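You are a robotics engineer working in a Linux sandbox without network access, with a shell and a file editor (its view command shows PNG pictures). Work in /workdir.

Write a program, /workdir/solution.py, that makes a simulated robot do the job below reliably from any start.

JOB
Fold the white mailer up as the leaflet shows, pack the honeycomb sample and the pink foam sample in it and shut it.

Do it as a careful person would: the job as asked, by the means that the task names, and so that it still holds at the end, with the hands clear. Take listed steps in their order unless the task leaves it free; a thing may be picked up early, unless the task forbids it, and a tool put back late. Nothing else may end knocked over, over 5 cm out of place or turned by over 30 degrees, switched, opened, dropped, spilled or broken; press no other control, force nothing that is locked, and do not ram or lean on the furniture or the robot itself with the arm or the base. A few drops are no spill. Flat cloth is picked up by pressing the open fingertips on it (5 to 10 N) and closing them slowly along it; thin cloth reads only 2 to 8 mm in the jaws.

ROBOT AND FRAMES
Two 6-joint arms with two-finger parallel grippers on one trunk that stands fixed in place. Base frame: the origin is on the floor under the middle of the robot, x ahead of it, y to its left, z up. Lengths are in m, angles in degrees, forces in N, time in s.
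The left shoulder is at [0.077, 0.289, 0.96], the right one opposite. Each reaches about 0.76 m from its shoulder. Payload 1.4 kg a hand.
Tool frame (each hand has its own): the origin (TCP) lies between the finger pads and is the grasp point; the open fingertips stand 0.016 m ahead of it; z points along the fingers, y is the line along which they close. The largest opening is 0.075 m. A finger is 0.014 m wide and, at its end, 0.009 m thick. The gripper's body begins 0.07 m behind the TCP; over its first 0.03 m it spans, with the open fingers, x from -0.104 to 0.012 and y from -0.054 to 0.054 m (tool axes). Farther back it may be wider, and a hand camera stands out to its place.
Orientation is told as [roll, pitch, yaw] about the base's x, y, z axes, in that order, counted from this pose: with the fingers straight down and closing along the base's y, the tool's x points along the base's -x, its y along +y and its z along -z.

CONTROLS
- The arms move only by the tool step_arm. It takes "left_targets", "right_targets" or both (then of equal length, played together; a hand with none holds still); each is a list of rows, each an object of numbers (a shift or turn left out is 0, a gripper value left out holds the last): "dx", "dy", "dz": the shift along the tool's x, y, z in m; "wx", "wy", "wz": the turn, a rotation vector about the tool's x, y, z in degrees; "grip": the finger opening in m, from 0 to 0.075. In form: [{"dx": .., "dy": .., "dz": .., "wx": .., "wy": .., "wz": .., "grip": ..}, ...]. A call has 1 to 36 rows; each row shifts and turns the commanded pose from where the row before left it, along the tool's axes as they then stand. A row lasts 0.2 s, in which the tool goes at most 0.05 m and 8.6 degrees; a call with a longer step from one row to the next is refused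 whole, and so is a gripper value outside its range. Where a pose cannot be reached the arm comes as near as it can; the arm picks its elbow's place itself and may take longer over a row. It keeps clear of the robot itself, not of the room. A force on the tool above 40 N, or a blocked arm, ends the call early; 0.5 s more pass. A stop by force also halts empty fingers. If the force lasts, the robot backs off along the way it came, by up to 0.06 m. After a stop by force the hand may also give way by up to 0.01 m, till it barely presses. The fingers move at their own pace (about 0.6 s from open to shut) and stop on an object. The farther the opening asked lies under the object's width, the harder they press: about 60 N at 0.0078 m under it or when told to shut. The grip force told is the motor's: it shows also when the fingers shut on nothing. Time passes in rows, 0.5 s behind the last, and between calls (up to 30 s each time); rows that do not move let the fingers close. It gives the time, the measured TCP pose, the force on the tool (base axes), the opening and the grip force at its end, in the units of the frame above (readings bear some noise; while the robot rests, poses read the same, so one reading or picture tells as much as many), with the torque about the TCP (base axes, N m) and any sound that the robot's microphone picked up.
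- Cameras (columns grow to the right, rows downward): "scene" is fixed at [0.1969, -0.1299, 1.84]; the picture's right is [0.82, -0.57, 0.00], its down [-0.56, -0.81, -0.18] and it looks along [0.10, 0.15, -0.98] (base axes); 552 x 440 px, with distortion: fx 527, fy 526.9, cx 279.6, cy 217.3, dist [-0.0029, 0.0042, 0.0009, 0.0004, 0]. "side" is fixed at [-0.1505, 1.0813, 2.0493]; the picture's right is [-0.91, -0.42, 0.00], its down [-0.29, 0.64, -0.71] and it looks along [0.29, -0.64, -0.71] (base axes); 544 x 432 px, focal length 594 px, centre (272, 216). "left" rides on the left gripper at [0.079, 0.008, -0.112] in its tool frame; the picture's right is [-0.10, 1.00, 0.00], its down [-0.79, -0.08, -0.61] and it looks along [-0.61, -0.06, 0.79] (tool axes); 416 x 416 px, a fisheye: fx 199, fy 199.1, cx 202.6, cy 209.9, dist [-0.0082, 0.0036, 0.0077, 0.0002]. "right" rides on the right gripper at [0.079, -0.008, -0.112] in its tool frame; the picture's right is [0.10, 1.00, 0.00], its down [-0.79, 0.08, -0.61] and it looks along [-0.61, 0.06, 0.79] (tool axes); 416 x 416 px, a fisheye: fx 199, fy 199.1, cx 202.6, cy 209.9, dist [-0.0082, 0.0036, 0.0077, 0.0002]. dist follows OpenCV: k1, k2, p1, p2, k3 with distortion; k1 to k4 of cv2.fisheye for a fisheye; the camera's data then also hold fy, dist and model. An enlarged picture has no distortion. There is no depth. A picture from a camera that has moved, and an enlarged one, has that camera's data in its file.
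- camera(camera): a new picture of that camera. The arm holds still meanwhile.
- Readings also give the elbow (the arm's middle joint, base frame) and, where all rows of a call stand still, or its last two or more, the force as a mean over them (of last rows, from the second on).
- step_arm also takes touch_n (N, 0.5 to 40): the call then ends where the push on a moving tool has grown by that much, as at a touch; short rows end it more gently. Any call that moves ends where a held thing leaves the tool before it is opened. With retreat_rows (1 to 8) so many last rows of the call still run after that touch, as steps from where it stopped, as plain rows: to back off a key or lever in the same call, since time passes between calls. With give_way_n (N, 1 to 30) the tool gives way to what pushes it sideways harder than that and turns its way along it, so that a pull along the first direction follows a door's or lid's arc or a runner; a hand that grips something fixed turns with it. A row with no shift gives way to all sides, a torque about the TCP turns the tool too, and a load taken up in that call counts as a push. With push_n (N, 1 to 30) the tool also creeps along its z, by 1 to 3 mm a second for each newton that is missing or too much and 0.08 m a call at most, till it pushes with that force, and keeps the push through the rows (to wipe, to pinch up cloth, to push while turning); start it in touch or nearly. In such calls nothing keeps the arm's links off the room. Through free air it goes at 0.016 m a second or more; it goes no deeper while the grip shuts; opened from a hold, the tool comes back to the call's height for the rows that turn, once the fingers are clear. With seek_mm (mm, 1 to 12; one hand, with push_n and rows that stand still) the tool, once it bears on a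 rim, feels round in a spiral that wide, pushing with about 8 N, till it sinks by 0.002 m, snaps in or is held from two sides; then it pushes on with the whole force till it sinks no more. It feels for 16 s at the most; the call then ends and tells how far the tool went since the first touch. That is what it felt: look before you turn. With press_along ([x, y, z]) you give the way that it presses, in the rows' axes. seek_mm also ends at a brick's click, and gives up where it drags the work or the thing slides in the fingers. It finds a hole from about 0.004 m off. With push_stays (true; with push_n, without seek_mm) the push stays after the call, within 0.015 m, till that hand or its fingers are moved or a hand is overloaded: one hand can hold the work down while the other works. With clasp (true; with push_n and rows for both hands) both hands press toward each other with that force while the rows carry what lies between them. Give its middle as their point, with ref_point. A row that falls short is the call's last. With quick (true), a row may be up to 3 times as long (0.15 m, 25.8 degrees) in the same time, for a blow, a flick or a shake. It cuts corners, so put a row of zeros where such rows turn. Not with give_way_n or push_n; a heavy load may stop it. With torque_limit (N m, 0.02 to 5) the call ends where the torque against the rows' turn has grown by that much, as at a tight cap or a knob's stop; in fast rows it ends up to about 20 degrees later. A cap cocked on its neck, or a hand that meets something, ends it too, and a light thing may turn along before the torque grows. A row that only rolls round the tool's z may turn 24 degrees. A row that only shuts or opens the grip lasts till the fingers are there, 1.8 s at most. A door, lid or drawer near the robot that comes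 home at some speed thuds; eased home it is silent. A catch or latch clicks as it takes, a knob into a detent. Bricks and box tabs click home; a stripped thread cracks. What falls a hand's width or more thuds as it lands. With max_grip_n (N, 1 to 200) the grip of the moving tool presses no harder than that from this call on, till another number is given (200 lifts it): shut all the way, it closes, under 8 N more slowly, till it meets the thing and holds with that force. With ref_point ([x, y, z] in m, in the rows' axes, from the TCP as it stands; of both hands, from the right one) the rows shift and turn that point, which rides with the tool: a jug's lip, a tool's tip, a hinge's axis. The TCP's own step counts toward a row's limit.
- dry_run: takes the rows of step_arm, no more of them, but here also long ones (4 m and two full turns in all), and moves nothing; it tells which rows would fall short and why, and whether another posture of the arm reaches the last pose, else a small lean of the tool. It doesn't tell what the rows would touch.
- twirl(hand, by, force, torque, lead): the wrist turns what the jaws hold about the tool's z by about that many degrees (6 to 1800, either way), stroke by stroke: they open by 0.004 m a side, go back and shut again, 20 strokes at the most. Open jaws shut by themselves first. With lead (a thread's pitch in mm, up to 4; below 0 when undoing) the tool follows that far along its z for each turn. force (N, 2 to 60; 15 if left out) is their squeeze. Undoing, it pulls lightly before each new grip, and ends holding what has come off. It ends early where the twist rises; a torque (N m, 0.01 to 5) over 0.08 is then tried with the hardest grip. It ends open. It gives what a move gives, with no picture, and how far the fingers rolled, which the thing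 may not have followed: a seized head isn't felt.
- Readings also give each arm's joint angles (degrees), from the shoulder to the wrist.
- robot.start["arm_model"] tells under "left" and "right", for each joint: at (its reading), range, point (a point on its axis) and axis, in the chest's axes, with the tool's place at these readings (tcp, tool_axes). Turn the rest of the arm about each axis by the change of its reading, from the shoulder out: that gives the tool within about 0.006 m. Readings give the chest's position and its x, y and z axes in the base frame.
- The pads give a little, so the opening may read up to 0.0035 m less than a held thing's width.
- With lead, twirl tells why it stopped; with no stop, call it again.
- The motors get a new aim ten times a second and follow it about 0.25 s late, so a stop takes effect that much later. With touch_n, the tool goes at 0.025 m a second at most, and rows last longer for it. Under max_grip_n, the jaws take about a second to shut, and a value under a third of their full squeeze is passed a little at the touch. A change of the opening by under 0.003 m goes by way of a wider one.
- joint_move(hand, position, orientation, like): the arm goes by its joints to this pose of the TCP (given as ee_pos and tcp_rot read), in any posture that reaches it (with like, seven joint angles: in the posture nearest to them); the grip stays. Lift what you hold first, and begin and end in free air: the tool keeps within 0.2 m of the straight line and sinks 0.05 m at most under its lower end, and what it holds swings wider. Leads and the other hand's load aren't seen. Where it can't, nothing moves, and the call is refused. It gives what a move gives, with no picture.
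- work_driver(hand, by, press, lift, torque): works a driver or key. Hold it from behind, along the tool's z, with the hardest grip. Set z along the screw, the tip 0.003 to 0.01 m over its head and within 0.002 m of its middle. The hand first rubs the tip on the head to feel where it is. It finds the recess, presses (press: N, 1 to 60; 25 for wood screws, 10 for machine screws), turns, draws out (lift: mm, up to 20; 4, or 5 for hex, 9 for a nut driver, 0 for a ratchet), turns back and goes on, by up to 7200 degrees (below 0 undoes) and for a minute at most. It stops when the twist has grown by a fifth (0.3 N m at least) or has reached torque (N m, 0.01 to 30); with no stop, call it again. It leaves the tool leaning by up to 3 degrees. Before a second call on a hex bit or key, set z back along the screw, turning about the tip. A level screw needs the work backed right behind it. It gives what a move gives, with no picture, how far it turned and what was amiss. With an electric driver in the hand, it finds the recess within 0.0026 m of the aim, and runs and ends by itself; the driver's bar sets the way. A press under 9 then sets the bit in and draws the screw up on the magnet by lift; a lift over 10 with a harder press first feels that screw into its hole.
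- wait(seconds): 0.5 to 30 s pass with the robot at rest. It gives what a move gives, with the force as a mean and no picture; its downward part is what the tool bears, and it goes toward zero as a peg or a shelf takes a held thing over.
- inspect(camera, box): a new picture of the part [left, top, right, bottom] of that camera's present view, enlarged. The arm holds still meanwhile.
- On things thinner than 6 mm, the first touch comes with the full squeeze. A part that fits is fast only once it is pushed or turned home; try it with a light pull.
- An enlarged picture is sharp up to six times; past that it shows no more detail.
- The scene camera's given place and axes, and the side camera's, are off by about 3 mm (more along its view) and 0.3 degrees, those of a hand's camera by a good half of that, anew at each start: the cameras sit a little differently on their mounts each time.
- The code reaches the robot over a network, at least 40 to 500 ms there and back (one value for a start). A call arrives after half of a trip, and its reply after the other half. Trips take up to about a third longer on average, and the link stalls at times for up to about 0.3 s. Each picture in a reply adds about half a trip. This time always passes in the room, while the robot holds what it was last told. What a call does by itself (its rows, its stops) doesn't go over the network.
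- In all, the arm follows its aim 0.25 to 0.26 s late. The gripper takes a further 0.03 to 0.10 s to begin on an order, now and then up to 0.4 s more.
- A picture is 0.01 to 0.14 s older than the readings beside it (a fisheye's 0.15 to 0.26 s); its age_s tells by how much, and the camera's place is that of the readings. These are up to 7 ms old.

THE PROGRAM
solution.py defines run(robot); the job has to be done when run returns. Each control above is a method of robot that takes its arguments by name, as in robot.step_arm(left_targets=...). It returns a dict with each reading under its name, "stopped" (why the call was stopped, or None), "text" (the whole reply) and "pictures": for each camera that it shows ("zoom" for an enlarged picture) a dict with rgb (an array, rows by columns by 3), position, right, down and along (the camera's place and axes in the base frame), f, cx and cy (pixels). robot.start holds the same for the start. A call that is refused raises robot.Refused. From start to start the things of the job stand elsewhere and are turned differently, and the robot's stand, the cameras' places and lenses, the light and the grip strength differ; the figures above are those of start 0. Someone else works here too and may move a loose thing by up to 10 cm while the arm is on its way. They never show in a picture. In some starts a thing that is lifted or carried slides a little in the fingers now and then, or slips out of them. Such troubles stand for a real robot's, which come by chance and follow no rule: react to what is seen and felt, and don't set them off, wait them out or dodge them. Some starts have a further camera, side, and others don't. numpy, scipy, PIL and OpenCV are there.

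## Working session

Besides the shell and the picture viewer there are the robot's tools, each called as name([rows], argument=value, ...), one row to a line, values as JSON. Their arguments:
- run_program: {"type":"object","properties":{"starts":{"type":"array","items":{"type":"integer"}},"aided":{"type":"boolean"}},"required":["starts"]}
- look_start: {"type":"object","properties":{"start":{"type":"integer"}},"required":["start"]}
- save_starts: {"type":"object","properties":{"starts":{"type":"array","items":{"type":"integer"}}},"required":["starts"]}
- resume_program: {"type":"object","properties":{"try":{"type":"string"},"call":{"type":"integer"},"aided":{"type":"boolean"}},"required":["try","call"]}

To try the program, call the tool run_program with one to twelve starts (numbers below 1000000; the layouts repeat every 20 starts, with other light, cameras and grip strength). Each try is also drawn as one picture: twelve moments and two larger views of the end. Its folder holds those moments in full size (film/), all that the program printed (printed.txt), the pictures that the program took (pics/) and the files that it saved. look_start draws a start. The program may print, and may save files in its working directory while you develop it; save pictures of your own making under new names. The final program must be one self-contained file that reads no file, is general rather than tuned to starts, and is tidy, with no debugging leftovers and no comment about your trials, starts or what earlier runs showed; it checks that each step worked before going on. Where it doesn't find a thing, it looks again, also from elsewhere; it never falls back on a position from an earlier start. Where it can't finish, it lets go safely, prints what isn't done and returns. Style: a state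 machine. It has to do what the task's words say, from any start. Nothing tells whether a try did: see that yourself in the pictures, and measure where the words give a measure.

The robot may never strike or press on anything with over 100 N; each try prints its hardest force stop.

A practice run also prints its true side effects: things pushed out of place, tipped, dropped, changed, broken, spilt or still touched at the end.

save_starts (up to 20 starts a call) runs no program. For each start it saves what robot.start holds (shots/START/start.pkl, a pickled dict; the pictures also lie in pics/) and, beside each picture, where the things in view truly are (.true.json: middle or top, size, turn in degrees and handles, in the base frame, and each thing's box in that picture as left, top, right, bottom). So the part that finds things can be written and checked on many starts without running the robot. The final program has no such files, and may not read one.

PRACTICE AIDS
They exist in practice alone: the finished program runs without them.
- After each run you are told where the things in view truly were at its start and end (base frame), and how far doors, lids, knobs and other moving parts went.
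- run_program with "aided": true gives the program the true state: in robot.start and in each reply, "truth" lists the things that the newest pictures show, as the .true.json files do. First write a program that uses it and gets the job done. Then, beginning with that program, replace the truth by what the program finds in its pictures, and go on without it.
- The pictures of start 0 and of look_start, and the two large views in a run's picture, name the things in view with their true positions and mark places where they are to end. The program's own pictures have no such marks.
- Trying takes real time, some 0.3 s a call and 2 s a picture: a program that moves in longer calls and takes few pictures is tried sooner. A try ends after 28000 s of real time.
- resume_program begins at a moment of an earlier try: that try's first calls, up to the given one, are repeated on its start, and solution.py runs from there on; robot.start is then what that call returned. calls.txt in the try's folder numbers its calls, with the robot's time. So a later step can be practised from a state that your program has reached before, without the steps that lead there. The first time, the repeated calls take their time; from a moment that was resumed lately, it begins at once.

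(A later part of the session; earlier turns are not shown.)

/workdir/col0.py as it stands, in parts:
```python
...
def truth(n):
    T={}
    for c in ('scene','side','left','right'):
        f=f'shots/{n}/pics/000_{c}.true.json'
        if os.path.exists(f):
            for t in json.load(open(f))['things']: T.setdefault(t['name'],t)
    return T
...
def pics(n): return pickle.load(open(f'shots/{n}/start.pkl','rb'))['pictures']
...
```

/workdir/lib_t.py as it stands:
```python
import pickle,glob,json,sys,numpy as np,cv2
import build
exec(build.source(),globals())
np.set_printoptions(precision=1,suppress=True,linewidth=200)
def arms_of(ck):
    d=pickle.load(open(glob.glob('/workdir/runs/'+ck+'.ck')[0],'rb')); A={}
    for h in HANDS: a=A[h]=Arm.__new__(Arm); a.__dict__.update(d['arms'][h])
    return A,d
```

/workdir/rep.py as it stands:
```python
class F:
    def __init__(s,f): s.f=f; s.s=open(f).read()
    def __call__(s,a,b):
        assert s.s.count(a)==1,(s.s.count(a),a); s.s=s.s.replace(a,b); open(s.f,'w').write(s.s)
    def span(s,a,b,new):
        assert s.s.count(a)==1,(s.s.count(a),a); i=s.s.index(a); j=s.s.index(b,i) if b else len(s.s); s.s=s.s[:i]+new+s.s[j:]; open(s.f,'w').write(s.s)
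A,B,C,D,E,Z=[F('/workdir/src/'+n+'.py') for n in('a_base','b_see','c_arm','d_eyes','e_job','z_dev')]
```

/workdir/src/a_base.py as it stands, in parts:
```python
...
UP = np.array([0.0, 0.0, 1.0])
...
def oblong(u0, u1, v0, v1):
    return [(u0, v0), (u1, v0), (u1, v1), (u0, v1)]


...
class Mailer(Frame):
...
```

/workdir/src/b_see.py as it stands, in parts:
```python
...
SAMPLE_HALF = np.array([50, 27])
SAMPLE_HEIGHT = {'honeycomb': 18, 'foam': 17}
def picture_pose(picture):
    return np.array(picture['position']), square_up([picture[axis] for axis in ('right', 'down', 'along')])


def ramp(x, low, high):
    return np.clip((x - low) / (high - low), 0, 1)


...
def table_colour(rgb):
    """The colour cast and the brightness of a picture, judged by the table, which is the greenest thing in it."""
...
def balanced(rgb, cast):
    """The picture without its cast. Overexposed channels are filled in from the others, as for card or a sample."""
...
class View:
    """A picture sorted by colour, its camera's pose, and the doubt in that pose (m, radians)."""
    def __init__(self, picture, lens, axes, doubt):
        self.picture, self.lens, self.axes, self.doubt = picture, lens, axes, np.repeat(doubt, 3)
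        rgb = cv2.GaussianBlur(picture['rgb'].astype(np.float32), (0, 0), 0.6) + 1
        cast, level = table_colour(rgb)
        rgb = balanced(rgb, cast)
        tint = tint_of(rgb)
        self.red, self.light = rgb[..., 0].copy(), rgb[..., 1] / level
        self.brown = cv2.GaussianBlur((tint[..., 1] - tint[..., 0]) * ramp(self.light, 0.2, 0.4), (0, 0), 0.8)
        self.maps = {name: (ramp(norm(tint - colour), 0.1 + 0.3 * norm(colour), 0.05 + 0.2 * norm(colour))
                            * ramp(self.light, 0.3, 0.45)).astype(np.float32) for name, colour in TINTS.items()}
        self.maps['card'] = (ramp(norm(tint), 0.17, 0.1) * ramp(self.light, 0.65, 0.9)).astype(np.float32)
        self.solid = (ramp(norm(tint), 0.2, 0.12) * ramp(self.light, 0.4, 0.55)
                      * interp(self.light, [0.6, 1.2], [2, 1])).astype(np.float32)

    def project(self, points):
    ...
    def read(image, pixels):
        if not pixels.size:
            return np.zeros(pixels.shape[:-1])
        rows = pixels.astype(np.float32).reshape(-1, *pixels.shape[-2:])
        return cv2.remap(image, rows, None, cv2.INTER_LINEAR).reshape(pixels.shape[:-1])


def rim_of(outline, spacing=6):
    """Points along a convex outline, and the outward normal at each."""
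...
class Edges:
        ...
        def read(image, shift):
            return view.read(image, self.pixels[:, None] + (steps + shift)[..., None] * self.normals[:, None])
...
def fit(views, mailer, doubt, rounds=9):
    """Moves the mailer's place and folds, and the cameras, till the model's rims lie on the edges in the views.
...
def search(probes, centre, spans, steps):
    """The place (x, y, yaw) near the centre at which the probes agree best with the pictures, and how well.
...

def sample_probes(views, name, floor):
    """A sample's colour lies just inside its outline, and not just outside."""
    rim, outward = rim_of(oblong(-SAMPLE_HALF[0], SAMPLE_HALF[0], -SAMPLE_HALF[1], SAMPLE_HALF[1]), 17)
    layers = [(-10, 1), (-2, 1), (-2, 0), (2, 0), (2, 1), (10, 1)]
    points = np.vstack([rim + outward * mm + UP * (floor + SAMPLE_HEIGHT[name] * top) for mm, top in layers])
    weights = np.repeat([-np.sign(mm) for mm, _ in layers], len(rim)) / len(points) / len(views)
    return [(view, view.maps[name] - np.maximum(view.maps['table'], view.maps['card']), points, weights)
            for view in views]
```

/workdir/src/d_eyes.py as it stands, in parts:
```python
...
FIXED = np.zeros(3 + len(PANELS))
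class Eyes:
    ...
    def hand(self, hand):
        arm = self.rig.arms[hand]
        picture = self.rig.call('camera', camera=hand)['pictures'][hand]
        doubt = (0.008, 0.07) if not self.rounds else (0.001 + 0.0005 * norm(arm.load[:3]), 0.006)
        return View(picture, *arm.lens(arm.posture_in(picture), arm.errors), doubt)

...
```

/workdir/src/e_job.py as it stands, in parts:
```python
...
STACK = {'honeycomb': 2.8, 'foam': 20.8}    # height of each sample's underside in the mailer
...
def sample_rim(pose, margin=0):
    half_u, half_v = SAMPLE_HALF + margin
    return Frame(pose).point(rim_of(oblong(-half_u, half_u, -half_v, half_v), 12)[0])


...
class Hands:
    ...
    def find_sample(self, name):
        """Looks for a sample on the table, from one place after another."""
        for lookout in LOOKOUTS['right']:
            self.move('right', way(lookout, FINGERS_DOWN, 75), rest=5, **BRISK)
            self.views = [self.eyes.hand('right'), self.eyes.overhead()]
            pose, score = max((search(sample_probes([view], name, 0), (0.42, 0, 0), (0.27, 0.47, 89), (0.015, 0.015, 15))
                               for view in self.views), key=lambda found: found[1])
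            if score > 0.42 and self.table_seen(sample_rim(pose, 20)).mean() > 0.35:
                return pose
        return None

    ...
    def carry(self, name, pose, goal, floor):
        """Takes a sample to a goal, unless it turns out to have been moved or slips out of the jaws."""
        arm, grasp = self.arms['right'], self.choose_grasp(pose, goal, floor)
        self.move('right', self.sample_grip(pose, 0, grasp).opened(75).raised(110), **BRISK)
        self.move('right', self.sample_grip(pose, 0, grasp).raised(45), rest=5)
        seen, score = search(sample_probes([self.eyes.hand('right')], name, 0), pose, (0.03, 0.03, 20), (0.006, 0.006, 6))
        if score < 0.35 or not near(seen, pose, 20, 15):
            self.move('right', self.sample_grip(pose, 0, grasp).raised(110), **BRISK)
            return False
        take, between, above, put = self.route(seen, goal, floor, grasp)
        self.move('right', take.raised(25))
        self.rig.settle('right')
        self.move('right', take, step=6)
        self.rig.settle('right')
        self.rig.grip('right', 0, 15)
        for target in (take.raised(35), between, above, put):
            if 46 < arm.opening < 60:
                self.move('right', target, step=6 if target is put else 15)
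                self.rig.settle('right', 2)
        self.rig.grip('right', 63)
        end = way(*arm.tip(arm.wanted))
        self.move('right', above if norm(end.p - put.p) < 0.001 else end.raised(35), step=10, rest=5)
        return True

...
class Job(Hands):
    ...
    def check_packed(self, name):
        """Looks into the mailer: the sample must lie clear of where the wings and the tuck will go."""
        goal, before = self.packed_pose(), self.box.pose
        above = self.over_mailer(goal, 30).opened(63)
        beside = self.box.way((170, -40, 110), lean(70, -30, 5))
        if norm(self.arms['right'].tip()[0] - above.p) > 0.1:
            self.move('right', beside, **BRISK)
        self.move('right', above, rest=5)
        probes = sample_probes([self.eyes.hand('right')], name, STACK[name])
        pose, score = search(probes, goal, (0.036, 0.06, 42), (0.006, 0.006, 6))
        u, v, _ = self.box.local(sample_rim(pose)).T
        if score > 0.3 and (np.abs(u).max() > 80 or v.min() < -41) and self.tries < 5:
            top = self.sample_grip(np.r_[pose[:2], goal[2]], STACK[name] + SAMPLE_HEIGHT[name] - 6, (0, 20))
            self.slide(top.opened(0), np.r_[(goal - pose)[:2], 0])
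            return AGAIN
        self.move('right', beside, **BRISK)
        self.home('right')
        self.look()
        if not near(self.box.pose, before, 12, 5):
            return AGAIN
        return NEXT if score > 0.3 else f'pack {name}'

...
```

View /workdir/v/a.png

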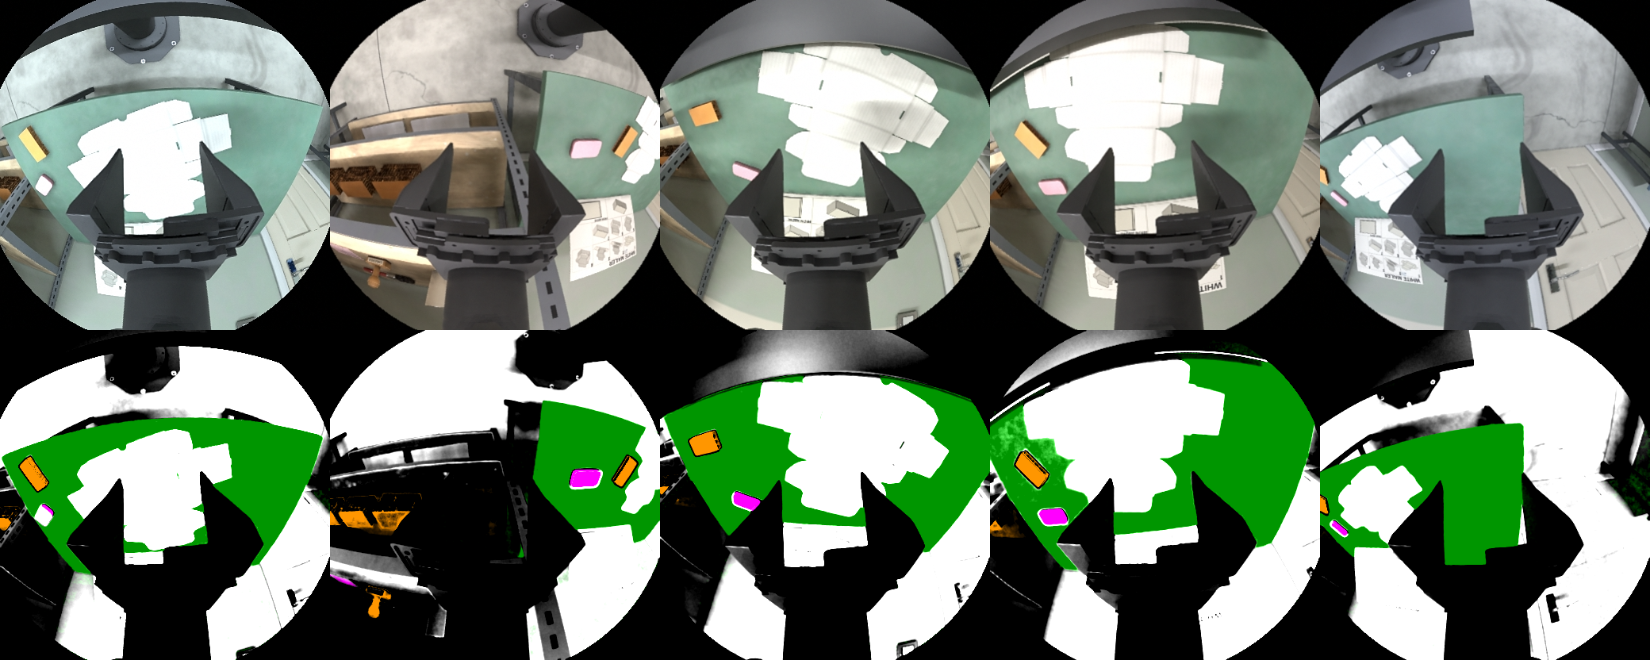

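```bash
cd /workdir; cat /tmp/bash_jobs.1000/ce3b484f65f4/stdout; kill -- -$(cat /tmp/bash_jobs.1000/ce3b484f65f4/pid); cat > /tmp/p.py <<'EOF'
from rep import *
B.span("def sample_probes(views, name, floor):",None,'''def sample_probes(view, name, floor, glare=False):
    """A sample's colour lies just inside its outline, and not just outside. In glare, white passes for its colour."""
    rim, outward = rim_of(oblong(-SAMPLE_HALF[0], SAMPLE_HALF[0], -SAMPLE_HALF[1], SAMPLE_HALF[1]), 17)
    layers = [(-10, 1), (-2, 1), (-2, 0), (2, 0), (2, 1), (10, 1)]
    points = np.vstack([rim + outward * mm + UP * (floor + SAMPLE_HEIGHT[name] * top) for mm, top in layers])
    weights = np.repeat([-np.sign(mm) for mm, _ in layers], len(rim)) / len(points)
    own, table, card = (view.maps[key] for key in (name, 'table', 'card'))
    return [(view, np.maximum(own, card) - table if glare else own - np.maximum(table, card), points, weights)]
''')
E("search(sample_probes([view], name, 0), (0.42","search(sample_probes(view, name, 0), (0.42")
E("        seen, score = search(sample_probes([self.eyes.hand('right')], name, 0), pose, (0.03, 0.03, 20), (0.006, 0.006, 6))\n",
"""        view = self.eyes.hand('right')
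        probes = sample_probes(view, name, 0, glare=view.read(view.clipped, view.project(sample_rim(pose, -10))).mean() > 0.4)
        seen, score = search(probes, pose, (0.03, 0.03, 20), (0.006, 0.006, 6))
""")
E("sample_probes([self.eyes.hand('right')], name, STACK[name])","sample_probes(self.eyes.hand('right'), name, STACK[name])")
B("""        cast, level = table_colour(rgb)
        rgb = balanced(rgb, cast)
""","""        cast, level = table_colour(rgb)
        self.clipped, rgb = ramp(rgb[..., 1], 225, 245), balanced(rgb, cast)
""")
EOF
PYTHONPATH=.:$PYTHONPATH python /tmp/p.py; cat > /tmp/a.py <<'EOF'
from col0 import *
import time
for n,c in ((1018,'left'),(1056,'right'),(33,'right'),(1024,'scene'),(1002,'scene')):
    p=pics(n)[c]; t0=time.time(); v=View(p,*picture_pose(p),(0.008,.05)); t1=time.time()-t0; T=truth(n); m=T['white mailer']; box=Mailer(np.r_[m['centre'][:2],m['yaw']])
    print(n,c,round(t1,2),v.red.dtype,v.brown.dtype,fit([v],box,FIXED,11)[1],end=' ')
    for name,k in (('honeycomb','honeycomb sample'),('foam','pink foam sample')):
        pose=np.r_[T[k]['centre'][:2],T[k]['yaw']]; g=v.read(v.clipped,v.project(sample_rim(pose,-10))).mean()
        s,sc=search(sample_probes(v,name,0,g>.4),pose,(.03,.03,20),(.006,.006,6)); print(name,round(g,2),(s-pose)*[1e3,1e3,1],round(sc,2),end=' ')
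    print()
EOF
OMP_NUM_THREADS=1 PYTHONPATH=.:$PYTHONPATH python /tmp/a.py
```

```text
[0.4 0.4 0.1] [21.3  4.1  1.9] 5.00005942667991 [-0.06, 0.41, 0.46, 0.64] [-0.05, 0.64, 0.77, 0.89]
8_start11/0256 fold_back fold_back [20.4  4.  -1.9] ba*=28+88 ba=28-28 [-0.05000000074505806, -0.05999999865889549]
8_start11/0264 fold_back fold_back [ 0.7 -1.7 -0.1] ba=30-22 li=-2+5 [0.4099999964237213, 0.4099999964237213]
8_start11/0411 fold_side right hold_for_side [ 0.  -0.4  0.1] LO=90-6 LFE=89-6 [0.5099999904632568, 0.5099999904632568]
8_start11/0426 fold_side right lift_side_flap [ 1.2  0.7 -0.1] LO=90-7 LFE=89-6 [0.46000000834465027, 0.46000000834465027]
8_start11/0463 fold_side right fold_side [-0.7  0.5 -0. ] LO=90-5 RBE=89-10 LFE=89-6 [0.6499999761581421, 0.6499999761581421]
8_start11/0479 pack honeycomb hold_front [ 0.2 -0.4  0.1] RBE=89-11 LFE=89-7 [0.47999998927116394, 0.47999998927116394]
8_start11/0486 pack honeycomb bring_to [-0.6  0.2  0.1] LBE=89-5 RBE=89-11 LFE=89-8 [0.6600000262260437, 0.6600000262260437]
8_start11/0515 check_packed honeycomb check_packed [-0.6 -0.4 -0.1] LBE=89-6 RBE=89-12 LFE=89-8 [0.6600000262260437, 0.6600000262260437]
8_start11/0546 check_packed foam check_packed [-0.7 -0.7  0. ] LBE=89-7 RBE=89-12 LFE=89-9 RFE=89-4 RT=80-10 [0.6499999761581421, 0.6499999761581421]
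8_start11/0560 fold_tuck hold_front [ 3.6 -1.5 -0.1] LBE=89-10 RBE=89-12 LT=80-11 LFE=89-10 RFE=89-5 RT=80-10 ba=4-5 [0.4399999976158142, 0.4399999976158142]
8_start11/0581 fold_tuck fold_tuck [-0.1  0.2  0. ] LBE=89-11 RBE=89-12 LT=80-13 LFE=89-11 RFE=89-6 RT=80-12 [0.7099999785423279, 0.7099999785423279]
8_start11/0594 fold_wing right hold_front [ 0.6  0.2 -0.2] LBE=89-11 RBE=89-13 LT=80-15 LFE=89-9 RFE=89-8 RT=80-11 [0.5, 0.5]
8_start11/0624 fold_wing right fold_wing [-0.8 -0.1 -0.1] LBE=89-12 RBE=89-13 LT=80-17 LFE=89-9 RFE=89-7 RT=80-13 [0.6899999976158142, 0.6899999976158142]
8_start11/0639 fold_wing left hold_front [-0.5 -0.6  0.1] LBE=89-13 RBE=89-14 LT=80-16 LFE=89-9 RFE=89-7 RT=80-15 [0.46000000834465027, 0.46000000834465027]
8_start11/0671 fold_wing left fold_wing [-0.6 -0.7 -0. ] LBE=89-14 RBE=89-15 LT=80-18 LFE=89-8 RFE=89-7 RT=80-15 [0.6800000071525574, 0.6800000071525574]
8_start11/0684 shut_lid shut_lid [-0.4 -1.  -0. ] LBE=89-15 RBE=89-15 LT=80-17 LFE=89-9 RFE=89-7 RT=80-17 [0.5099999904632568, 0.5099999904632568]
8_start11/0740 shut_lid shut_lid [ 0.8 -0.7 -0. ] LBE=89-14 li*=93-5 RBE=89-14 LT=80-19 LFE=89-9 RFE=89-8 RT=81-19 [0.8299999833106995, 0.8299999833106995]
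8_start20/0315 fold_side left fold_side [-0.4 -0.5  0.1] LBE=89-7 [0.75, 0.75]
8_start20/0327 fold_side right hold_for_side [-0.5 -0.2  0.2] LBE=90-7 [0.5600000023841858, 0.5600000023841858]
8_start20/0342 fold_side right lift_side_flap [-1.   0.4  0. ] LBE=90-7 [0.4699999988079071, 0.4699999988079071]
8_start20/0375 fold_side right fold_side [-1.4 -0.7  0.1] LBE=89-8 RBE=89-7 RFE=89-5 RO*=90-6 [0.7099999785423279, 0.7099999785423279]
8_start20/0391 pack honeycomb hold_front [-0.6 -0.5  0.2] LBE=89-8 RBE=89-9 RFE=89-5 [0.4099999964237213, 0.4099999964237213]
8_start20/0398 pack honeycomb bring_to [-1.  -0.6 -0. ] LBE=89-9 RBE=89-9 RFE=89-6 [0.6700000166893005, 0.6700000166893005]
8_start20/0429 check_packed honeycomb check_packed [-0.5 -0.5 -0.1] LBE=89-11 RBE=89-11 LT=80-11 RFE=89-7 [0.6700000166893005, 0.6700000166893005]
8_start20/0466 check_packed foam check_packed [-0.5 -0.7 -0.1] LBE=89-11 RBE=89-11 LT=80-12 RFE=89-7 [0.6700000166893005, 0.6700000166893005]
8_start20/0478 fold_tuck hold_front [ 1.3 -0.2  0. ] LBE=89-11 RBE=89-11 LT=80-13 RFE=89-8 [0.4399999976158142, 0.4399999976158142]
8_start20/0500 fold_tuck fold_tuck [-0.9  0.  -0.1] LBE=89-12 RT=82-11 RBE=89-12 LT=80-15 RFE=89-8 [0.7400000095367432, 0.7400000095367432]
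8_start20/0513 fold_wing right hold_front [-0.5 -0.3  0.1] LBE=89-11 RT=82-11 RBE=89-12 LT=81-17 RFE=89-10 [0.47999998927116394, 0.47999998927116394]
8_start20/0547 fold_wing right fold_wing [-0.9 -0.2 -0. ] LBE=89-12 RT=82-13 RBE=89-14 LT=81-18 RFE=89-11 [0.7099999785423279, 0.7099999785423279]
8_start20/0560 fold_wing left hold_front [-1.  -0.7  0.1] LBE=89-14 RT=82-15 RBE=89-14 LT=81-18 RFE=89-10 [0.4699999988079071, 0.4699999988079071]
8_start20/0595 fold_wing left fold_wing [-0.7 -0.9  0. ] LBE=89-14 RT=82-16 RBE=90-15 LT=81-18 RFE=89-10 [0.6800000071525574, 0.6800000071525574]
8_start20/0609 shut_lid shut_lid [ 0.  -0.4  0. ] LBE=89-15 RT=82-17 RBE=90-14 LT=81-17 RFE=89-10 [0.5799999833106995, 0.5799999833106995]
8_start20/0659 shut_lid shut_lid [-0.9 -0.4 -0.1] li*=92-6 LBE=90-15 RT=82-18 RBE=90-13 LT=81-18 RFE=89-11 [0.8899999856948853, 0.8899999856948853]
8_start24/0292 fold_side left fold_side [ 0.5  0.1 -0.1] LFE=89-6 LO*=90-10 LBE=90-6 [0.7099999785423279, 0.7099999785423279]
8_start24/0303 fold_side left hold_for_side [ 0.6 -0.2 -0.1] LFE=89-8 LO=90-10 LBE=90-7 [0.5099999904632568, 0.5099999904632568]
8_start24/0318 fold_side left recover [ 0.3  0.5 -0.1] LI*=85+13 LT*=94-15 LFE=89-9 LO*=90-9 LBE=89-8 [0.7200000286102295, 0.7200000286102295]
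8_start24/0329 fold_side left hold_for_side [ 0.2 -0.7  0.1] LI=85+13 LT=94-15 LFE=89-11 LO=90-10 LBE=89-9 [0.5, 0.5]
8_start24/0344 fold_side left recover [ 0.5  0.3 -0.1] LI*=85+13 LT*=94-15 LFE=89-11 LBE=89-10 [0.7200000286102295, 0.7200000286102295]
8_start24/0355 fold_side left hold_for_side [ 0.2  0.1 -0. ] LI=85+13 LT=94-15 LFE=89-11 LBE=89-10 [0.5, 0.5]
8_start24/0428 fold_side left fold_side [ 0.6 -0.1 -0. ] LFE=89-9 LBE=89-11 [0.7300000190734863, 0.7300000190734863]
8_start24/0439 fold_side left hold_for_side [-0.8 -0.3  0.2] LFE=89-8 LBE=89-11 [0.5199999809265137, 0.5199999809265137]
8_start24/0512 fold_side left fold_side [ 0.7 -0.4 -0.2] LFE=89-7 LBE=89-11 [0.7300000190734863, 0.7300000190734863]
8_start24/0524 fold_side right hold_for_side [0.4 0.1 0. ] LFE=89-7 LBE=89-11 [0.550000011920929, 0.550000011920929]
8_start24/0539 fold_side right lift_side_flap [ 1.1  0.9 -0.1] LFE=89-7 LBE=89-11 [0.4399999976158142, 0.4399999976158142]
8_start24/0572 fold_side right fold_side [0.4 0.9 0.1] RFE=89-7 RBE=89-7 LFE=89-8 LBE=89-11 [0.6299999952316284, 0.6299999952316284]
8_start24/0588 pack honeycomb hold_front [ 1.1 -0.4  0. ] RFE=89-8 RBE=89-9 LT=84-10 LFE=89-8 LBE=89-12 [0.47999998927116394, 0.47999998927116394]
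8_start24/0595 pack honeycomb bring_to [0.8 0.5 0. ] RFE=89-9 RBE=89-10 LT=84-12 LFE=89-9 LBE=89-11 [0.6700000166893005, 0.6700000166893005]
8_start24/0624 check_packed honeycomb check_packed [0.5 1.  0.2] RT=82-11 RFE=90-9 RBE=89-10 LT=84-13 LFE=89-8 LBE=89-11 [0.6499999761581421, 0.6499999761581421]
8_start24/0635 check_packed honeycomb check_packed [-0.1  0.7  0.2] RT=82-12 RFE=90-8 RBE=89-10 LT=84-14 LFE=89-7 LBE=89-11 [0.6800000071525574, 0.6800000071525574]
8_start24/0647 pack foam hold_front [ 0.6 -0.3  0.1] RT=82-12 RFE=89-9 RBE=89-11 LT=84-14 LFE=89-7 LBE=89-12 [0.41999998688697815, 0.41999998688697815]
8_start24/0654 pack foam bring_to [-0.4  0.5  0.1] RT=82-13 RFE=89-9 RBE=89-11 LT=84-15 LFE=89-7 LBE=89-12 [0.6499999761581421, 0.6499999761581421]
8_start24/0683 check_packed foam check_packed [ 0.1 -0.   0.1] RT=82-16 RFE=89-9 RBE=89-11 LT=84-16 LFE=89-7 LBE=89-11 [0.6700000166893005, 0.6700000166893005]
8_start24/0697 fold_tuck hold_front [5.8 0.2 0. ] RT=82-16 RFE=89-10 RBE=89-8 LT=84-16 LFE=89-7 fr=90-4 LO=90-5 LBE=89-8 li=-0+6 ba=5-6 [0.41999998688697815, 0.41999998688697815]
8_start24/0715 fold_tuck fold_tuck [ 0.1  0.6 -0. ] RT=82-18 RFE=89-11 RBE=89-10 LT=84-17 LFE=89-7 LBE=89-9 [0.7099999785423279, 0.7099999785423279]
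8_start24/0728 fold_wing right hold_front [0.6 0.5 0.1] RT=82-18 RFE=89-10 RBE=89-12 LT=84-18 LFE=89-8 LBE=89-9 [0.49000000953674316, 0.49000000953674316]
8_start24/0759 fold_wing right fold_wing [0.  0.3 0.1] RT=82-19 RFE=89-10 RBE=89-13 LT=84-19 LFE=89-8 LBE=89-9 [0.6800000071525574, 0.6800000071525574]
8_start24/0772 fold_wing left hold_front [-0.5  0.1  0.1] RT=82-20 RFE=89-9 RBE=89-15 LT=84-19 LFE=89-8 LBE=89-9 [0.47999998927116394, 0.47999998927116394]
8_start24/0804 fold_wing left fold_wing [0.3 0.2 0.1] RT=82-20 RFE=89-8 RBE=89-15 LT=84-19 LFE=89-8 LBE=89-9 [0.699999988079071, 0.699999988079071]
8_start24/0818 shut_lid shut_lid [ 0.2 -0.1  0.1] RT=82-22 RFE=89-7 RBE=89-14 LT=84-18 LFE=89-7 LBE=89-8 [0.5400000214576721, 0.5400000214576721]
8_start24/0863 shut_lid shut_lid [0.6 0.6 0.2] RT=82-24 RFE=89-9 RBE=90-14 LT=84-18 LFE=89-8 LBE=89-8 [0.800000011920929, 0.800000011920929]
8_start26/0294 fold_side left fold_side [ 0.8 -0.5 -0.1] LBE=90-6 [0.7300000190734863, 0.7300000190734863]
8_start26/0306 fold_side right hold_for_side [ 0.8 -0.4 -0.1] LO=90-6 LBE=90-6 [0.5400000214576721, 0.5400000214576721]
8_start26/0353 fold_side right fold_side [ 0.2  0.  -0. ] LBE=89-7 RBE=89-6 [0.6800000071525574, 0.6800000071525574]
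8_start26/0369 pack honeycomb hold_front [-0.2  0.1 -0.1] LO=90-5 LBE=89-8 RBE=89-8 [0.46000000834465027, 0.46000000834465027]
8_start26/0376 pack honeycomb bring_to [-0.4  0.5 -0. ] LO=90-7 RFE=89-5 LBE=89-9 RBE=89-9 [0.6499999761581421, 0.6499999761581421]
8_start26/0404 check_packed honeycomb check_packed [ 0.9  0.6 -0.1] LO=90-7 RFE=89-6 LBE=89-11 RBE=89-10 [0.6299999952316284, 0.6299999952316284]
8_start26/0434 check_packed foam check_packed [ 0.8  0.3 -0.1] LO=90-7 RFE=89-8 LBE=89-12 RBE=89-11 [0.6700000166893005, 0.6700000166893005]
8_start26/0448 fold_tuck hold_front [ 1.7 -0.7 -0.2] LO=90-8 RFE=89-10 LBE=89-12 RBE=89-11 [0.4699999988079071, 0.4699999988079071]
8_start26/0469 fold_tuck fold_tuck [-0.5  0.2 -0.2] LO=90-7 RFE=89-11 LBE=89-14 RT=81-11 RBE=89-13 [0.75, 0.75]
8_start26/0482 fold_wing right hold_front [ 1.1 -0.1 -0.1] LO=90-7 RFE=89-11 LBE=89-16 RT=81-10 RBE=89-13 [0.5099999904632568, 0.5099999904632568]
8_start26/0516 fold_wing right fold_wing [-0.1  0.1 -0. ] LO=90-7 RFE=89-11 LBE=89-17 RT=81-13 RBE=89-14 [0.7099999785423279, 0.7099999785423279]
8_start26/0529 fold_wing left hold_front [-1.5 -0.5 -0.1] LO=90-7 RFE=89-10 LBE=89-17 RT=81-14 RBE=89-16 [0.4399999976158142, 0.4399999976158142]
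8_start26/0562 fold_wing left fold_wing [-0.2 -0.5 -0. ] LO=90-8 RFE=90-9 LBE=89-17 RT=81-15 RBE=89-15 [0.6899999976158142, 0.6899999976158142]
8_start26/0576 shut_lid shut_lid [-0.3 -0.8 -0.1] LO=90-7 RFE=90-9 LBE=89-17 RT=81-17 RBE=89-14 [0.5299999713897705, 0.5299999713897705]
8_start26/0617 shut_lid shut_lid [-0.1  0.6 -0.2] LFE=89-4 LO=90-6 RFE=89-9 LBE=90-16 RT=81-19 RBE=90-14 li*=92-7 [0.8399999737739563, 0.8399999737739563]
8_start28/0309 fold_side left fold_side [ 0.7 -0.4 -0.1] LFE=89-6 LBE=89-8 [0.7099999785423279, 0.7099999785423279]
8_start28/0321 fold_side right hold_for_side [ 0.7 -0.1  0.1] LFE=89-6 LBE=90-8 [0.5600000023841858, 0.5600000023841858]
8_start28/0336 fold_side right lift_side_flap [ 0.8  1.1 -0.2] LFE=89-6 LBE=90-8 [0.4300000071525574, 0.4300000071525574]
8_start28/0366 fold_side right fold_side [-0.3  1.   0. ] RBE=89-9 LFE=89-6 LBE=89-9 [0.6399999856948853, 0.6399999856948853]
8_start28/0382 pack honeycomb hold_front [ 0.4  0.4 -0. ] RBE=89-10 LFE=89-9 LBE=89-9 [0.4300000071525574, 0.4300000071525574]
8_start28/0389 pack honeycomb bring_to [0.5 0.7 0. ] RBE=89-11 LFE=89-9 LBE=89-11 [0.6100000143051147, 0.6100000143051147]
8_start28/0419 check_packed honeycomb check_packed [ 0.3  0.5 -0. ] RT=81-11 RBE=89-11 LFE=89-9 LBE=89-11 [0.5899999737739563, 0.5899999737739563]
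8_start28/0447 check_packed foam check_packed [ 0.3  0.2 -0.1] RT=81-13 RBE=89-11 LFE=89-9 LBE=89-11 [0.6000000238418579, 0.6000000238418579]
8_start28/0461 fold_tuck hold_front [ 1.9 -2.4  0.3] RT=81-13 RBE=89-11 LFE=89-10 LBE=89-11 [0.4300000071525574, 0.4300000071525574]
8_start28/0478 fold_tuck fold_tuck [0.1 0.2 0.1] RT=81-15 RBE=89-11 LFE=89-11 LT=80-11 LBE=89-12 [0.6200000047683716, 0.6200000047683716]
8_start28/0491 fold_wing right hold_front [ 0.1 -0.4  0.1] RT=81-14 RBE=89-11 RFE=89-5 LFE=89-10 LT=80-13 LBE=89-13 [0.41999998688697815, 0.41999998688697815]
8_start28/0520 fold_wing right fold_wing [-0.2  0.1  0.1] RT=82-16 RBE=89-12 RFE=89-6 LFE=89-10 LT=81-16 LBE=89-14 [0.6800000071525574, 0.6800000071525574]
8_start28/0534 fold_wing left hold_front [-0.2 -0.5  0.1] RT=82-18 RBE=89-12 RFE=89-7 LFE=89-10 LT=81-16 LBE=89-14 [0.4099999964237213, 0.4099999964237213]
8_start28/0566 fold_wing left fold_wing [ 0.7 -0.2  0.2] RT=82-18 RBE=89-13 RFE=90-7 LFE=90-10 LT=81-19 LBE=89-15 [0.6600000262260437, 0.6600000262260437]
8_start28/0580 shut_lid shut_lid [ 1.6 -0.   0. ] RT=82-20 RBE=89-14 RFE=90-8 LFE=90-10 LT=81-18 LBE=89-16 [0.46000000834465027, 0.46000000834465027]
8_start28/0627 shut_lid shut_lid [ 0.2 -0.1  0. ] RT=82-21 RBE=90-13 RFE=89-9 LFE=89-10 LT=81-19 LBE=90-15 li*=92-6 [0.7200000286102295, 0.7200000286102295]
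8_start29/0360 fold_side left fold_side [ 0.4 -0.6  0. ] LBE=89-8 [0.75, 0.75]
8_start29/0372 fold_side right hold_for_side [ 0.4 -0.5  0.2] LBE=90-8 [0.5699999928474426, 0.5699999928474426]
8_start29/0387 fold_side right lift_side_flap [-0.1 -0.1  0. ] LBE=90-8 [0.49000000953674316, 0.49000000953674316]
8_start29/0417 fold_side right fold_side [-0.  -0.7 -0.1] LBE=89-9 RBE=89-8 RFE=89-6 [0.699999988079071, 0.699999988079071]
8_start29/0433 pack honeycomb hold_front [ 0.5 -1.3  0.2] LBE=89-9 RBE=89-9 RO=90-6 RFE=89-7 [0.41999998688697815, 0.41999998688697815]
8_start29/0440 pack honeycomb bring_to [ 0.1 -1.   0. ] LBE=89-10 RBE=89-10 RO=90-6 RFE=89-8 [0.6899999976158142, 0.6899999976158142]
8_start29/0469 check_packed honeycomb check_packed [ 0.2 -1.1  0. ] LBE=89-11 LT=80-10 RBE=89-10 RO=90-6 RFE=89-9 [0.6899999976158142, 0.6899999976158142]
8_start29/0502 check_packed foam check_packed [ 0.5 -0.9 -0.1] LBE=89-12 LT=80-11 RBE=89-11 RO=90-6 RFE=89-10 [0.699999988079071, 0.699999988079071]
8_start29/0516 fold_tuck hold_front [3.4 0.8 0.3] LBE=89-11 fr=88-4 LT=80-12 RBE=89-11 RO=90-9 RFE=89-8 [0.41999998688697815, 0.41999998688697815]
8_start29/0536 fold_tuck fold_tuck [ 0.4 -0.6 -0.1] LBE=89-12 LT=80-13 RBE=89-11 RO=90-8 RFE=89-8 [0.7300000190734863, 0.7300000190734863]
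8_start29/0549 fold_wing right hold_front [ 0.3 -0.1  0.2] LBE=89-12 LT=80-15 RBE=89-11 RO=90-8 RFE=89-8 [0.46000000834465027, 0.46000000834465027]
8_start29/0581 fold_wing right fold_wing [-0.3 -0.8  0.2] LBE=89-13 LT=81-17 RBE=89-13 RO=90-8 RFE=89-8 [0.7400000095367432, 0.7400000095367432]
8_start29/0594 fold_wing left hold_front [-0.3 -0.6  0.1] LBE=89-14 LT=81-16 RBE=89-14 RO=90-6 RFE=89-9 [0.47999998927116394, 0.47999998927116394]
8_start29/0628 fold_wing left fold_wing [-0.1 -0.8  0.2] LBE=89-15 LT=81-17 RBE=90-15 RO=90-8 RFE=89-8 [0.7200000286102295, 0.7200000286102295]
8_start29/0643 shut_lid shut_lid [-0.4 -1.2  0.1] LBE=89-16 LT=81-16 LFE=90-5 RBE=90-15 RO=90-8 RFE=89-7 [0.6399999856948853, 0.6399999856948853]
8_start29/0686 shut_lid shut_lid [-0.3 -1.   0.1] LBE=90-16 li*=92-6 LT=81-17 LFE=89-5 RBE=90-14 RO=90-8 RFE=89-8 [0.8700000047683716, 0.8700000047683716]
8_start30/0309 fold_side left fold_side [ 0.9 -0.3 -0.1] LO*=90-7 LBE=89-5 [0.7300000190734863, 0.7300000190734863]
8_start30/0321 fold_side right hold_for_side [ 1.1  0.2 -0.1] LO=90-7 [0.5400000214576721, 0.5400000214576721]
8_start30/0336 fold_side right lift_side_flap [ 1.2  0.5 -0.4] LO=90-7 [0.44999998807907104, 0.44999998807907104]
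8_start30/0365 fold_side right fold_side [0.8 1.1 0.1] LO=90-6 RBE=89-8 [0.6899999976158142, 0.6899999976158142]
8_start30/0381 pack honeycomb hold_front [ 1.2  0.9 -0.2] RFE=89-4 LO=90-9 RBE=89-9 [0.46000000834465027, 0.46000000834465027]
8_start30/0388 pack honeycomb bring_to [ 1.4  1.1 -0. ] RFE=89-5 LO=90-9 RBE=89-9 [0.6499999761581421, 0.6499999761581421]
8_start30/0418 check_packed honeycomb check_packed [ 0.9  0.9 -0. ] RFE=89-7 LO=90-9 RBE=89-10 [0.6399999856948853, 0.6399999856948853]
8_start30/0470 check_packed foam check_packed [1.  0.9 0.2] RFE=89-8 LFE=89-4 LO=90-8 RT=81-10 RBE=89-11 [0.6399999856948853, 0.6399999856948853]
8_start30/0483 fold_tuck hold_front [ 3.9 -0.1 -0.3] RFE=89-9 LFE=89-4 LO=90-8 RT=81-10 RBE=89-9 [0.4399999976158142, 0.4399999976158142]
8_start30/0501 fold_tuck fold_tuck [ 0.5  1.5 -0.1] RFE=89-11 LFE=89-4 LO=90-7 RT=81-12 RBE=89-11 [0.6800000071525574, 0.6800000071525574]
8_start30/0514 fold_wing right hold_front [1.3 1.1 0.2] RFE=89-11 LFE=89-5 LO=90-7 RT=81-12 RBE=89-12 [0.46000000834465027, 0.46000000834465027]
8_start30/0546 fold_wing right fold_wing [0.7 1.3 0.1] RFE=89-11 LFE=89-5 LO=90-7 RT=81-13 RBE=89-14 [0.6700000166893005, 0.6700000166893005]
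8_start30/0561 fold_wing left hold_front [-0.2  0.9  0.2] RFE=89-9 LFE=89-7 LO=90-7 RT=81-14 RBE=89-15 [0.4300000071525574, 0.4300000071525574]
8_start30/0595 fold_wing left fold_wing [ 0.8  0.8 -0. ] RFE=90-9 LFE=90-8 LO=90-7 RT=81-14 RBE=89-14 [0.6800000071525574, 0.6800000071525574]
8_start30/0609 shut_lid shut_lid [ 1.5 -0.   0.2] RFE=90-9 LFE=90-9 LO=90-8 RT=81-16 RBE=89-14 LBE=89-4 [0.5299999713897705, 0.5299999713897705]
8_start30/0656 shut_lid shut_lid [0.8 1.3 0. ] RFE=89-10 LFE=89-10 LO=90-7 RT=81-18 RBE=90-13 LBE=90-5 li*=92-7 [0.8600000143051147, 0.8600000143051147]
8_start34/0364 fold_side right fold_side [0.2 1.5 0. ] LFE=89-6 RFE=89-6 LBE=89-6 RBE=89-8 [0.5899999737739563, 0.5899999737739563]
8_start34/0380 pack honeycomb hold_front [ 1.  -0.4  0.1] LFE=89-8 RFE=89-8 LBE=89-6 RBE=89-9 [0.4300000071525574, 0.4300000071525574]
8_start34/0387 pack honeycomb bring_to [1.  0.2 0.1] LFE=89-10 RFE=89-9 LBE=89-8 RBE=89-10 [0.5899999737739563, 0.5899999737739563]
8_start34/0417 check_packed honeycomb check_packed [ 0.  -0.1  0.3] LFE=89-11 RFE=89-10 LT=82-11 LBE=90-8 RBE=90-12 [0.5899999737739563, 0.5899999737739563]
8_start34/0428 check_packed honeycomb check_packed [ 0.3 -0.4  0.3] LFE=89-12 RFE=89-11 LT=82-13 RT=81-12 LBE=90-8 RBE=90-14 [0.5899999737739563, 0.5899999737739563]
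8_start34/0442 pack foam hold_front [0.1 0.8 0. ] LFE=89-12 RFE=89-11 LT=82-14 RT=81-13 LBE=90-9 RBE=90-16 [0.38999998569488525, 0.38999998569488525]
8_start34/0449 pack foam bring_to [ 0.6 -0.4  0.1] LFE=89-12 RFE=89-11 LT=82-15 RT=81-16 LBE=90-9 RBE=90-16 [0.6200000047683716, 0.6200000047683716]
8_start34/0489 check_packed foam check_packed [ 0.9 -0.3  0.1] LFE=89-12 RFE=89-10 LT=82-18 RT=81-18 LBE=90-9 RBE=90-16 [0.6299999952316284, 0.6299999952316284]
8_start34/0503 fold_tuck hold_front [4.  0.2 0. ] LFE=89-11 RFE=89-11 LT=82-19 RT=81-19 LBE=90-11 RBE=90-15 ba=4-5 [0.4099999964237213, 0.4099999964237213]
8_start34/0524 fold_tuck fold_tuck [0.3 0.7 0.2] LFE=89-12 RFE=89-11 LT=82-22 RT=81-20 LBE=89-12 RBE=89-15 [0.6600000262260437, 0.6600000262260437]
8_start34/0537 fold_wing right hold_front [0.3 0.4 0.1] LFE=89-12 RFE=89-11 LT=82-23 RT=81-20 LBE=90-14 RBE=89-15 [0.49000000953674316, 0.49000000953674316]
8_start34/0569 fold_wing right fold_wing [ 0.3  0.4 -0.1] LFE=89-11 RFE=89-10 LT=82-25 RT=82-21 LBE=90-16 RBE=90-16 [0.6800000071525574, 0.6800000071525574]
8_start34/0583 fold_wing left hold_front [-0.2  0.7  0.1] LFE=89-10 RFE=89-10 LT=82-24 RT=82-22 LBE=90-17 RBE=90-16 [0.4099999964237213, 0.4099999964237213]
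8_start34/0615 fold_wing left fold_wing [ 0.5 -0.4  0.3] LFE=89-10 RFE=89-9 LT=82-26 RT=82-23 LBE=90-17 RBE=89-15 [0.6800000071525574, 0.6800000071525574]
8_start34/0628 shut_lid shut_lid [ 0.4 -0.4  0.3] LFE=89-10 RFE=89-8 LT=82-25 RT=82-25 LBE=90-17 RBE=89-14 [0.5199999809265137, 0.5199999809265137]
8_start34/0672 shut_lid shut_lid [-0.2  0.3  0.1] LFE=89-10 RFE=89-8 LT=82-26 RT=82-25 LBE=90-17 RBE=90-14 li*=92-7 [0.7400000095367432, 0.7400000095367432]
8_start34/0684 shut_lid shut_lid [0.2 0.8 0.3] LFE=89-10 RFE=89-8 LT=82-25 RT=82-25 LBE=90-16 RBE=90-12 li=92-9 [0.5299999713897705, 0.5299999713897705]
8_start34/0701 shut_lid shut_lid [1.1 0.2 0.1] LFE=89-10 RFE=89-10 LT=82-26 RT=82-26 LBE=89-16 RBE=89-12 li*=93-7 [0.699999988079071, 0.699999988079071]
8_start35/0184 fold_back fold_back [21.3  4.1  0.2] ba*=27-27 tu=-0-6 ba=26-26 [0.2199999988079071, 0.23000000417232513]
8_start35/0192 fold_back fold_back [ 0.1  0.2 -0.1] LW=0+5 ba=29-5 li=-2+9 [0.6499999761581421, 0.6499999761581421]
8_start35/0318 fold_side left fold_side [ 0.6 -0.7 -0.1] LBE=90-7 [0.7699999809265137, 0.7699999809265137]
8_start35/0330 fold_side right hold_for_side [ 0.9 -0.  -0.1] LBE=90-6 [0.5899999737739563, 0.5899999737739563]
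8_start35/0373 fold_side right fold_side [ 0.1 -0.5  0. ] LBE=90-7 RFE=89-6 LFE=89-4 RO*=90-4 RBE=90-7 [0.7200000286102295, 0.7200000286102295]
8_start35/0389 pack honeycomb hold_front [ 0.6 -0.5  0.1] LT=81-11 LBE=90-7 RFE=89-8 LFE=89-5 RO=90-5 RBE=90-8 [0.44999998807907104, 0.44999998807907104]
8_start35/0396 pack honeycomb bring_to [ 0.5 -0.1 -0.1] LT=81-12 LBE=90-8 RFE=89-9 LFE=89-5 RO=90-5 RBE=90-8 [0.7300000190734863, 0.7300000190734863]
8_start35/0426 check_packed honeycomb check_packed [ 0.9 -0.4 -0.1] LT=81-14 LBE=89-9 RFE=89-11 LFE=89-5 RO=90-5 RBE=90-9 [0.7200000286102295, 0.7200000286102295]
8_start35/0458 check_packed foam check_packed [ 0.9 -0.6 -0.1] LT=81-15 LBE=89-10 RFE=89-12 LFE=89-5 RO=90-5 RBE=89-11 [0.6800000071525574, 0.6800000071525574]
8_start35/0471 fold_tuck hold_front [ 1.8 -0.2  0.3] LT=81-16 LBE=89-11 RFE=89-13 LFE=89-5 RO=90-6 RBE=89-12 [0.41999998688697815, 0.41999998688697815]
8_start35/0490 fold_tuck fold_tuck [ 0.5 -0.2 -0.1] LT=81-17 LBE=89-13 RFE=89-13 LFE=89-6 RO=90-6 RBE=89-13 [0.7200000286102295, 0.7200000286102295]
8_start35/0503 fold_wing right hold_front [0.8 0.  0. ] LT=82-18 LBE=89-13 RFE=89-13 LFE=89-6 RO=90-6 RBE=89-14 [0.47999998927116394, 0.47999998927116394]
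8_start35/0533 fold_wing right fold_wing [ 0.2 -0.3 -0.1] LT=82-18 LBE=89-15 RFE=89-12 LFE=89-8 RO=90-5 RBE=89-14 [0.7200000286102295, 0.7200000286102295]
8_start35/0546 fold_wing left hold_front [ 0.1 -0.1 -0.1] LT=82-18 LBE=89-15 RFE=89-11 LFE=89-9 RO=90-6 RBE=89-14 [0.49000000953674316, 0.49000000953674316]
8_start35/0581 fold_wing left fold_wing [ 0.2 -0.9  0.1] LT=82-18 LBE=89-16 RFE=89-10 LFE=90-10 RO=90-5 RBE=89-14 [0.7200000286102295, 0.7200000286102295]
8_start35/0595 shut_lid shut_lid [ 0.9 -0.8  0. ] LT=82-17 LBE=89-15 RFE=89-10 LFE=90-10 RO=90-6 RBE=89-14 [0.5799999833106995, 0.5799999833106995]
8_start35/0641 shut_lid shut_lid [ 0.1 -0.4 -0.1] LT=82-17 LBE=90-15 RFE=89-10 LFE=89-10 RO=90-6 RBE=90-14 li*=92-7 [0.8799999952316284, 0.8799999952316284]
8_start35/0654 shut_lid shut_lid [ 0.1 -0.  -0. ] LT=82-17 LBE=90-14 RFE=89-11 LFE=89-10 RO=90-7 RBE=90-15 li=92-6 [0.6800000071525574, 0.6800000071525574]
8_start35/0671 shut_lid shut_lid [ 0.4 -0.  -0. ] LT=82-18 LBE=89-14 RFE=89-11 LFE=89-10 RO=90-6 RBE=90-14 li*=92-7 [0.8600000143051147, 0.8600000143051147]
8_start36/0367 fold_side right fold_side [0.2 0.  0.2] RFE=89-5 RBE=89-9 LBE=89-5 [0.6299999952316284, 0.6299999952316284]
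8_start36/0383 pack honeycomb hold_front [0.9 0.  0.2] RFE=89-7 RBE=89-10 LO=90-4 LBE=89-5 [0.4300000071525574, 0.4300000071525574]
8_start36/0390 pack honeycomb bring_to [-0.  -0.2  0.2] RFE=89-8 RBE=89-11 LFE=89-4 LO=90-4 LBE=89-5 [0.6200000047683716, 0.6200000047683716]
8_start36/0420 check_packed honeycomb check_packed [-0.4 -0.7  0.2] RFE=89-8 RBE=89-12 LFE=89-5 LO=90-4 LBE=89-5 [0.6499999761581421, 0.6499999761581421]
8_start36/0449 check_packed foam check_packed [-0.7 -0.4  0. ] RFE=89-9 RBE=89-12 LFE=89-7 LO=90-4 LBE=89-6 [0.6700000166893005, 0.6700000166893005]
8_start36/0463 fold_tuck hold_front [ 4.2 -1.  -0.1] RFE=89-10 RBE=89-11 LFE=89-9 LO=90-4 LBE=89-8 ba=4-5 [0.4699999988079071, 0.4699999988079071]
8_start36/0485 fold_tuck fold_tuck [0.2 0.3 0. ] RFE=89-11 RBE=89-12 LFE=89-11 LT=80-11 LBE=89-9 [0.7099999785423279, 0.7099999785423279]
8_start36/0498 fold_wing right hold_front [ 0.9 -0.3 -0. ] RFE=89-11 RBE=89-11 LFE=89-11 LT=81-12 LBE=89-9 [0.46000000834465027, 0.46000000834465027]
8_start36/0526 fold_wing right fold_wing [-0.5 -0.4  0.1] RFE=89-10 RT=81-11 RBE=89-12 LFE=89-11 LT=81-14 LBE=89-10 [0.6899999976158142, 0.6899999976158142]
8_start36/0539 fold_wing left hold_front [-0.6 -0.7  0.2] RFE=89-10 RT=81-12 RBE=89-14 LFE=89-11 LT=81-14 LBE=89-11 [0.47999998927116394, 0.47999998927116394]
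8_start36/0573 fold_wing left fold_wing [ 0.3 -0.   0. ] RFE=89-10 RT=81-13 RBE=89-13 LFE=89-11 LT=81-16 LBE=89-11 [0.699999988079071, 0.699999988079071]
8_start36/0587 shut_lid shut_lid [ 0.2 -0.5  0. ] RFE=89-9 RT=81-15 RBE=89-13 LFE=89-11 LT=81-15 LBE=89-13 [0.5299999713897705, 0.5299999713897705]
8_start36/0637 shut_lid shut_lid [0.2 0.4 0. ] RFE=89-10 RT=81-16 RBE=90-13 LFE=89-11 LT=81-16 LBE=90-12 li*=92-7 [0.8500000238418579, 0.8500000238418579]
8_start38/0364 fold_side right fold_side [-0.4  0.3 -0.1] LFE=89-5 RFE=89-8 RBE=89-7 [0.7300000190734863, 0.7300000190734863]
8_start38/0380 pack honeycomb hold_front [-0.1 -0.3  0. ] LFE=89-7 RFE=89-8 RBE=89-8 [0.5, 0.5]
8_start38/0387 pack honeycomb bring_to [ 0.1 -0.1 -0. ] LFE=89-9 LT=82-11 LBE=89-4 RFE=89-8 RBE=89-10 [0.7400000095367432, 0.7400000095367432]
8_start38/0417 check_packed honeycomb check_packed [ 0.2 -0.3  0. ] LFE=89-10 LT=82-13 LBE=89-5 RFE=89-8 RBE=89-10 [0.7300000190734863, 0.7300000190734863]
8_start38/0449 check_packed foam check_packed [ 0.2 -0.4 -0. ] LFE=89-10 LT=82-15 LBE=89-5 RFE=89-9 RO=90-5 RBE=89-11 [0.7400000095367432, 0.7400000095367432]
8_start38/0461 fold_tuck hold_front [4.6 1.4 0.6] LFE=89-11 LT=82-16 LBE=89-8 RFE=89-11 RBE=89-10 ba=4-4 [0.5099999904632568, 0.5099999904632568]
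8_start38/0480 fold_tuck fold_tuck [ 0.1  0.9 -0.3] LFE=89-12 LT=82-19 LBE=89-9 RFE=89-12 RBE=89-12 [0.7400000095367432, 0.7400000095367432]
8_start38/0493 fold_wing right hold_front [ 0.7  0.4 -0.3] LFE=89-12 LT=82-21 LBE=89-9 RFE=89-11 RBE=89-12 [0.5199999809265137, 0.5199999809265137]
8_start38/0525 fold_wing right fold_wing [-0.3  0.3 -0. ] LFE=89-12 LT=82-22 LBE=89-9 RFE=89-11 RT=82-12 RBE=89-12 [0.7599999904632568, 0.7599999904632568]
8_start38/0538 fold_wing left hold_front [-0.7 -0.1 -0.1] LFE=89-12 LT=82-22 LBE=89-10 RFE=89-10 RT=82-14 RBE=89-12 [0.5299999713897705, 0.5299999713897705]
8_start38/0570 fold_wing left fold_wing [-0.1 -0.3  0.1] LFE=89-12 LT=82-23 LBE=89-10 RFE=89-9 RT=82-15 RBE=89-13 [0.7599999904632568, 0.7599999904632568]
8_start38/0583 shut_lid shut_lid [ 0.8 -0.8 -0.2] LFE=89-12 LT=82-22 LBE=89-11 RFE=89-8 RT=82-16 RBE=89-11 [0.6200000047683716, 0.6200000047683716]
8_start38/0636 shut_lid shut_lid [ 0.2  0.  -0. ] LFE=89-12 LT=83-23 LBE=90-11 RFE=89-9 RT=82-18 RBE=90-10 li*=92-7 [0.8700000047683716, 0.8700000047683716]
1018 left 0.12 float32 float32 [np.float32(177.81364)] honeycomb 0.41 [2.7 3.3 0. ] 0.42 foam 0.74 [ 2.  -4.  -1.3] 0.45 
1056 right 0.11 float32 float32 [np.float32(136.0)] honeycomb 0.0 [-2.7 -7.3 -0.7] 0.42 foam 0.12 [ -8.7 -14.   -3.3] 0.53 
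33 right 0.1 float32 float32 [np.float32(65.46484)] honeycomb 0.0 [ 0.7 -2.7  0. ] 0.48 foam 0.0 [-5.3 -8.7 -5.3] 0.46 
1024 scene 0.16 float32 float32 [np.float32(195.9474)] honeycomb 0.0 [0.7 1.3 0. ] 0.53 foam 0.0 [0.  0.  0.7] 0.64 
1002 scene 0.17 float32 float32 [np.float32(234.43874)] honeycomb 0.0 [-2.   0.  -1.3] 0.66 foam 0.0 [-0.7 -2.  -1.3] 0.73 bash: kill: (-6594) - No such process
```

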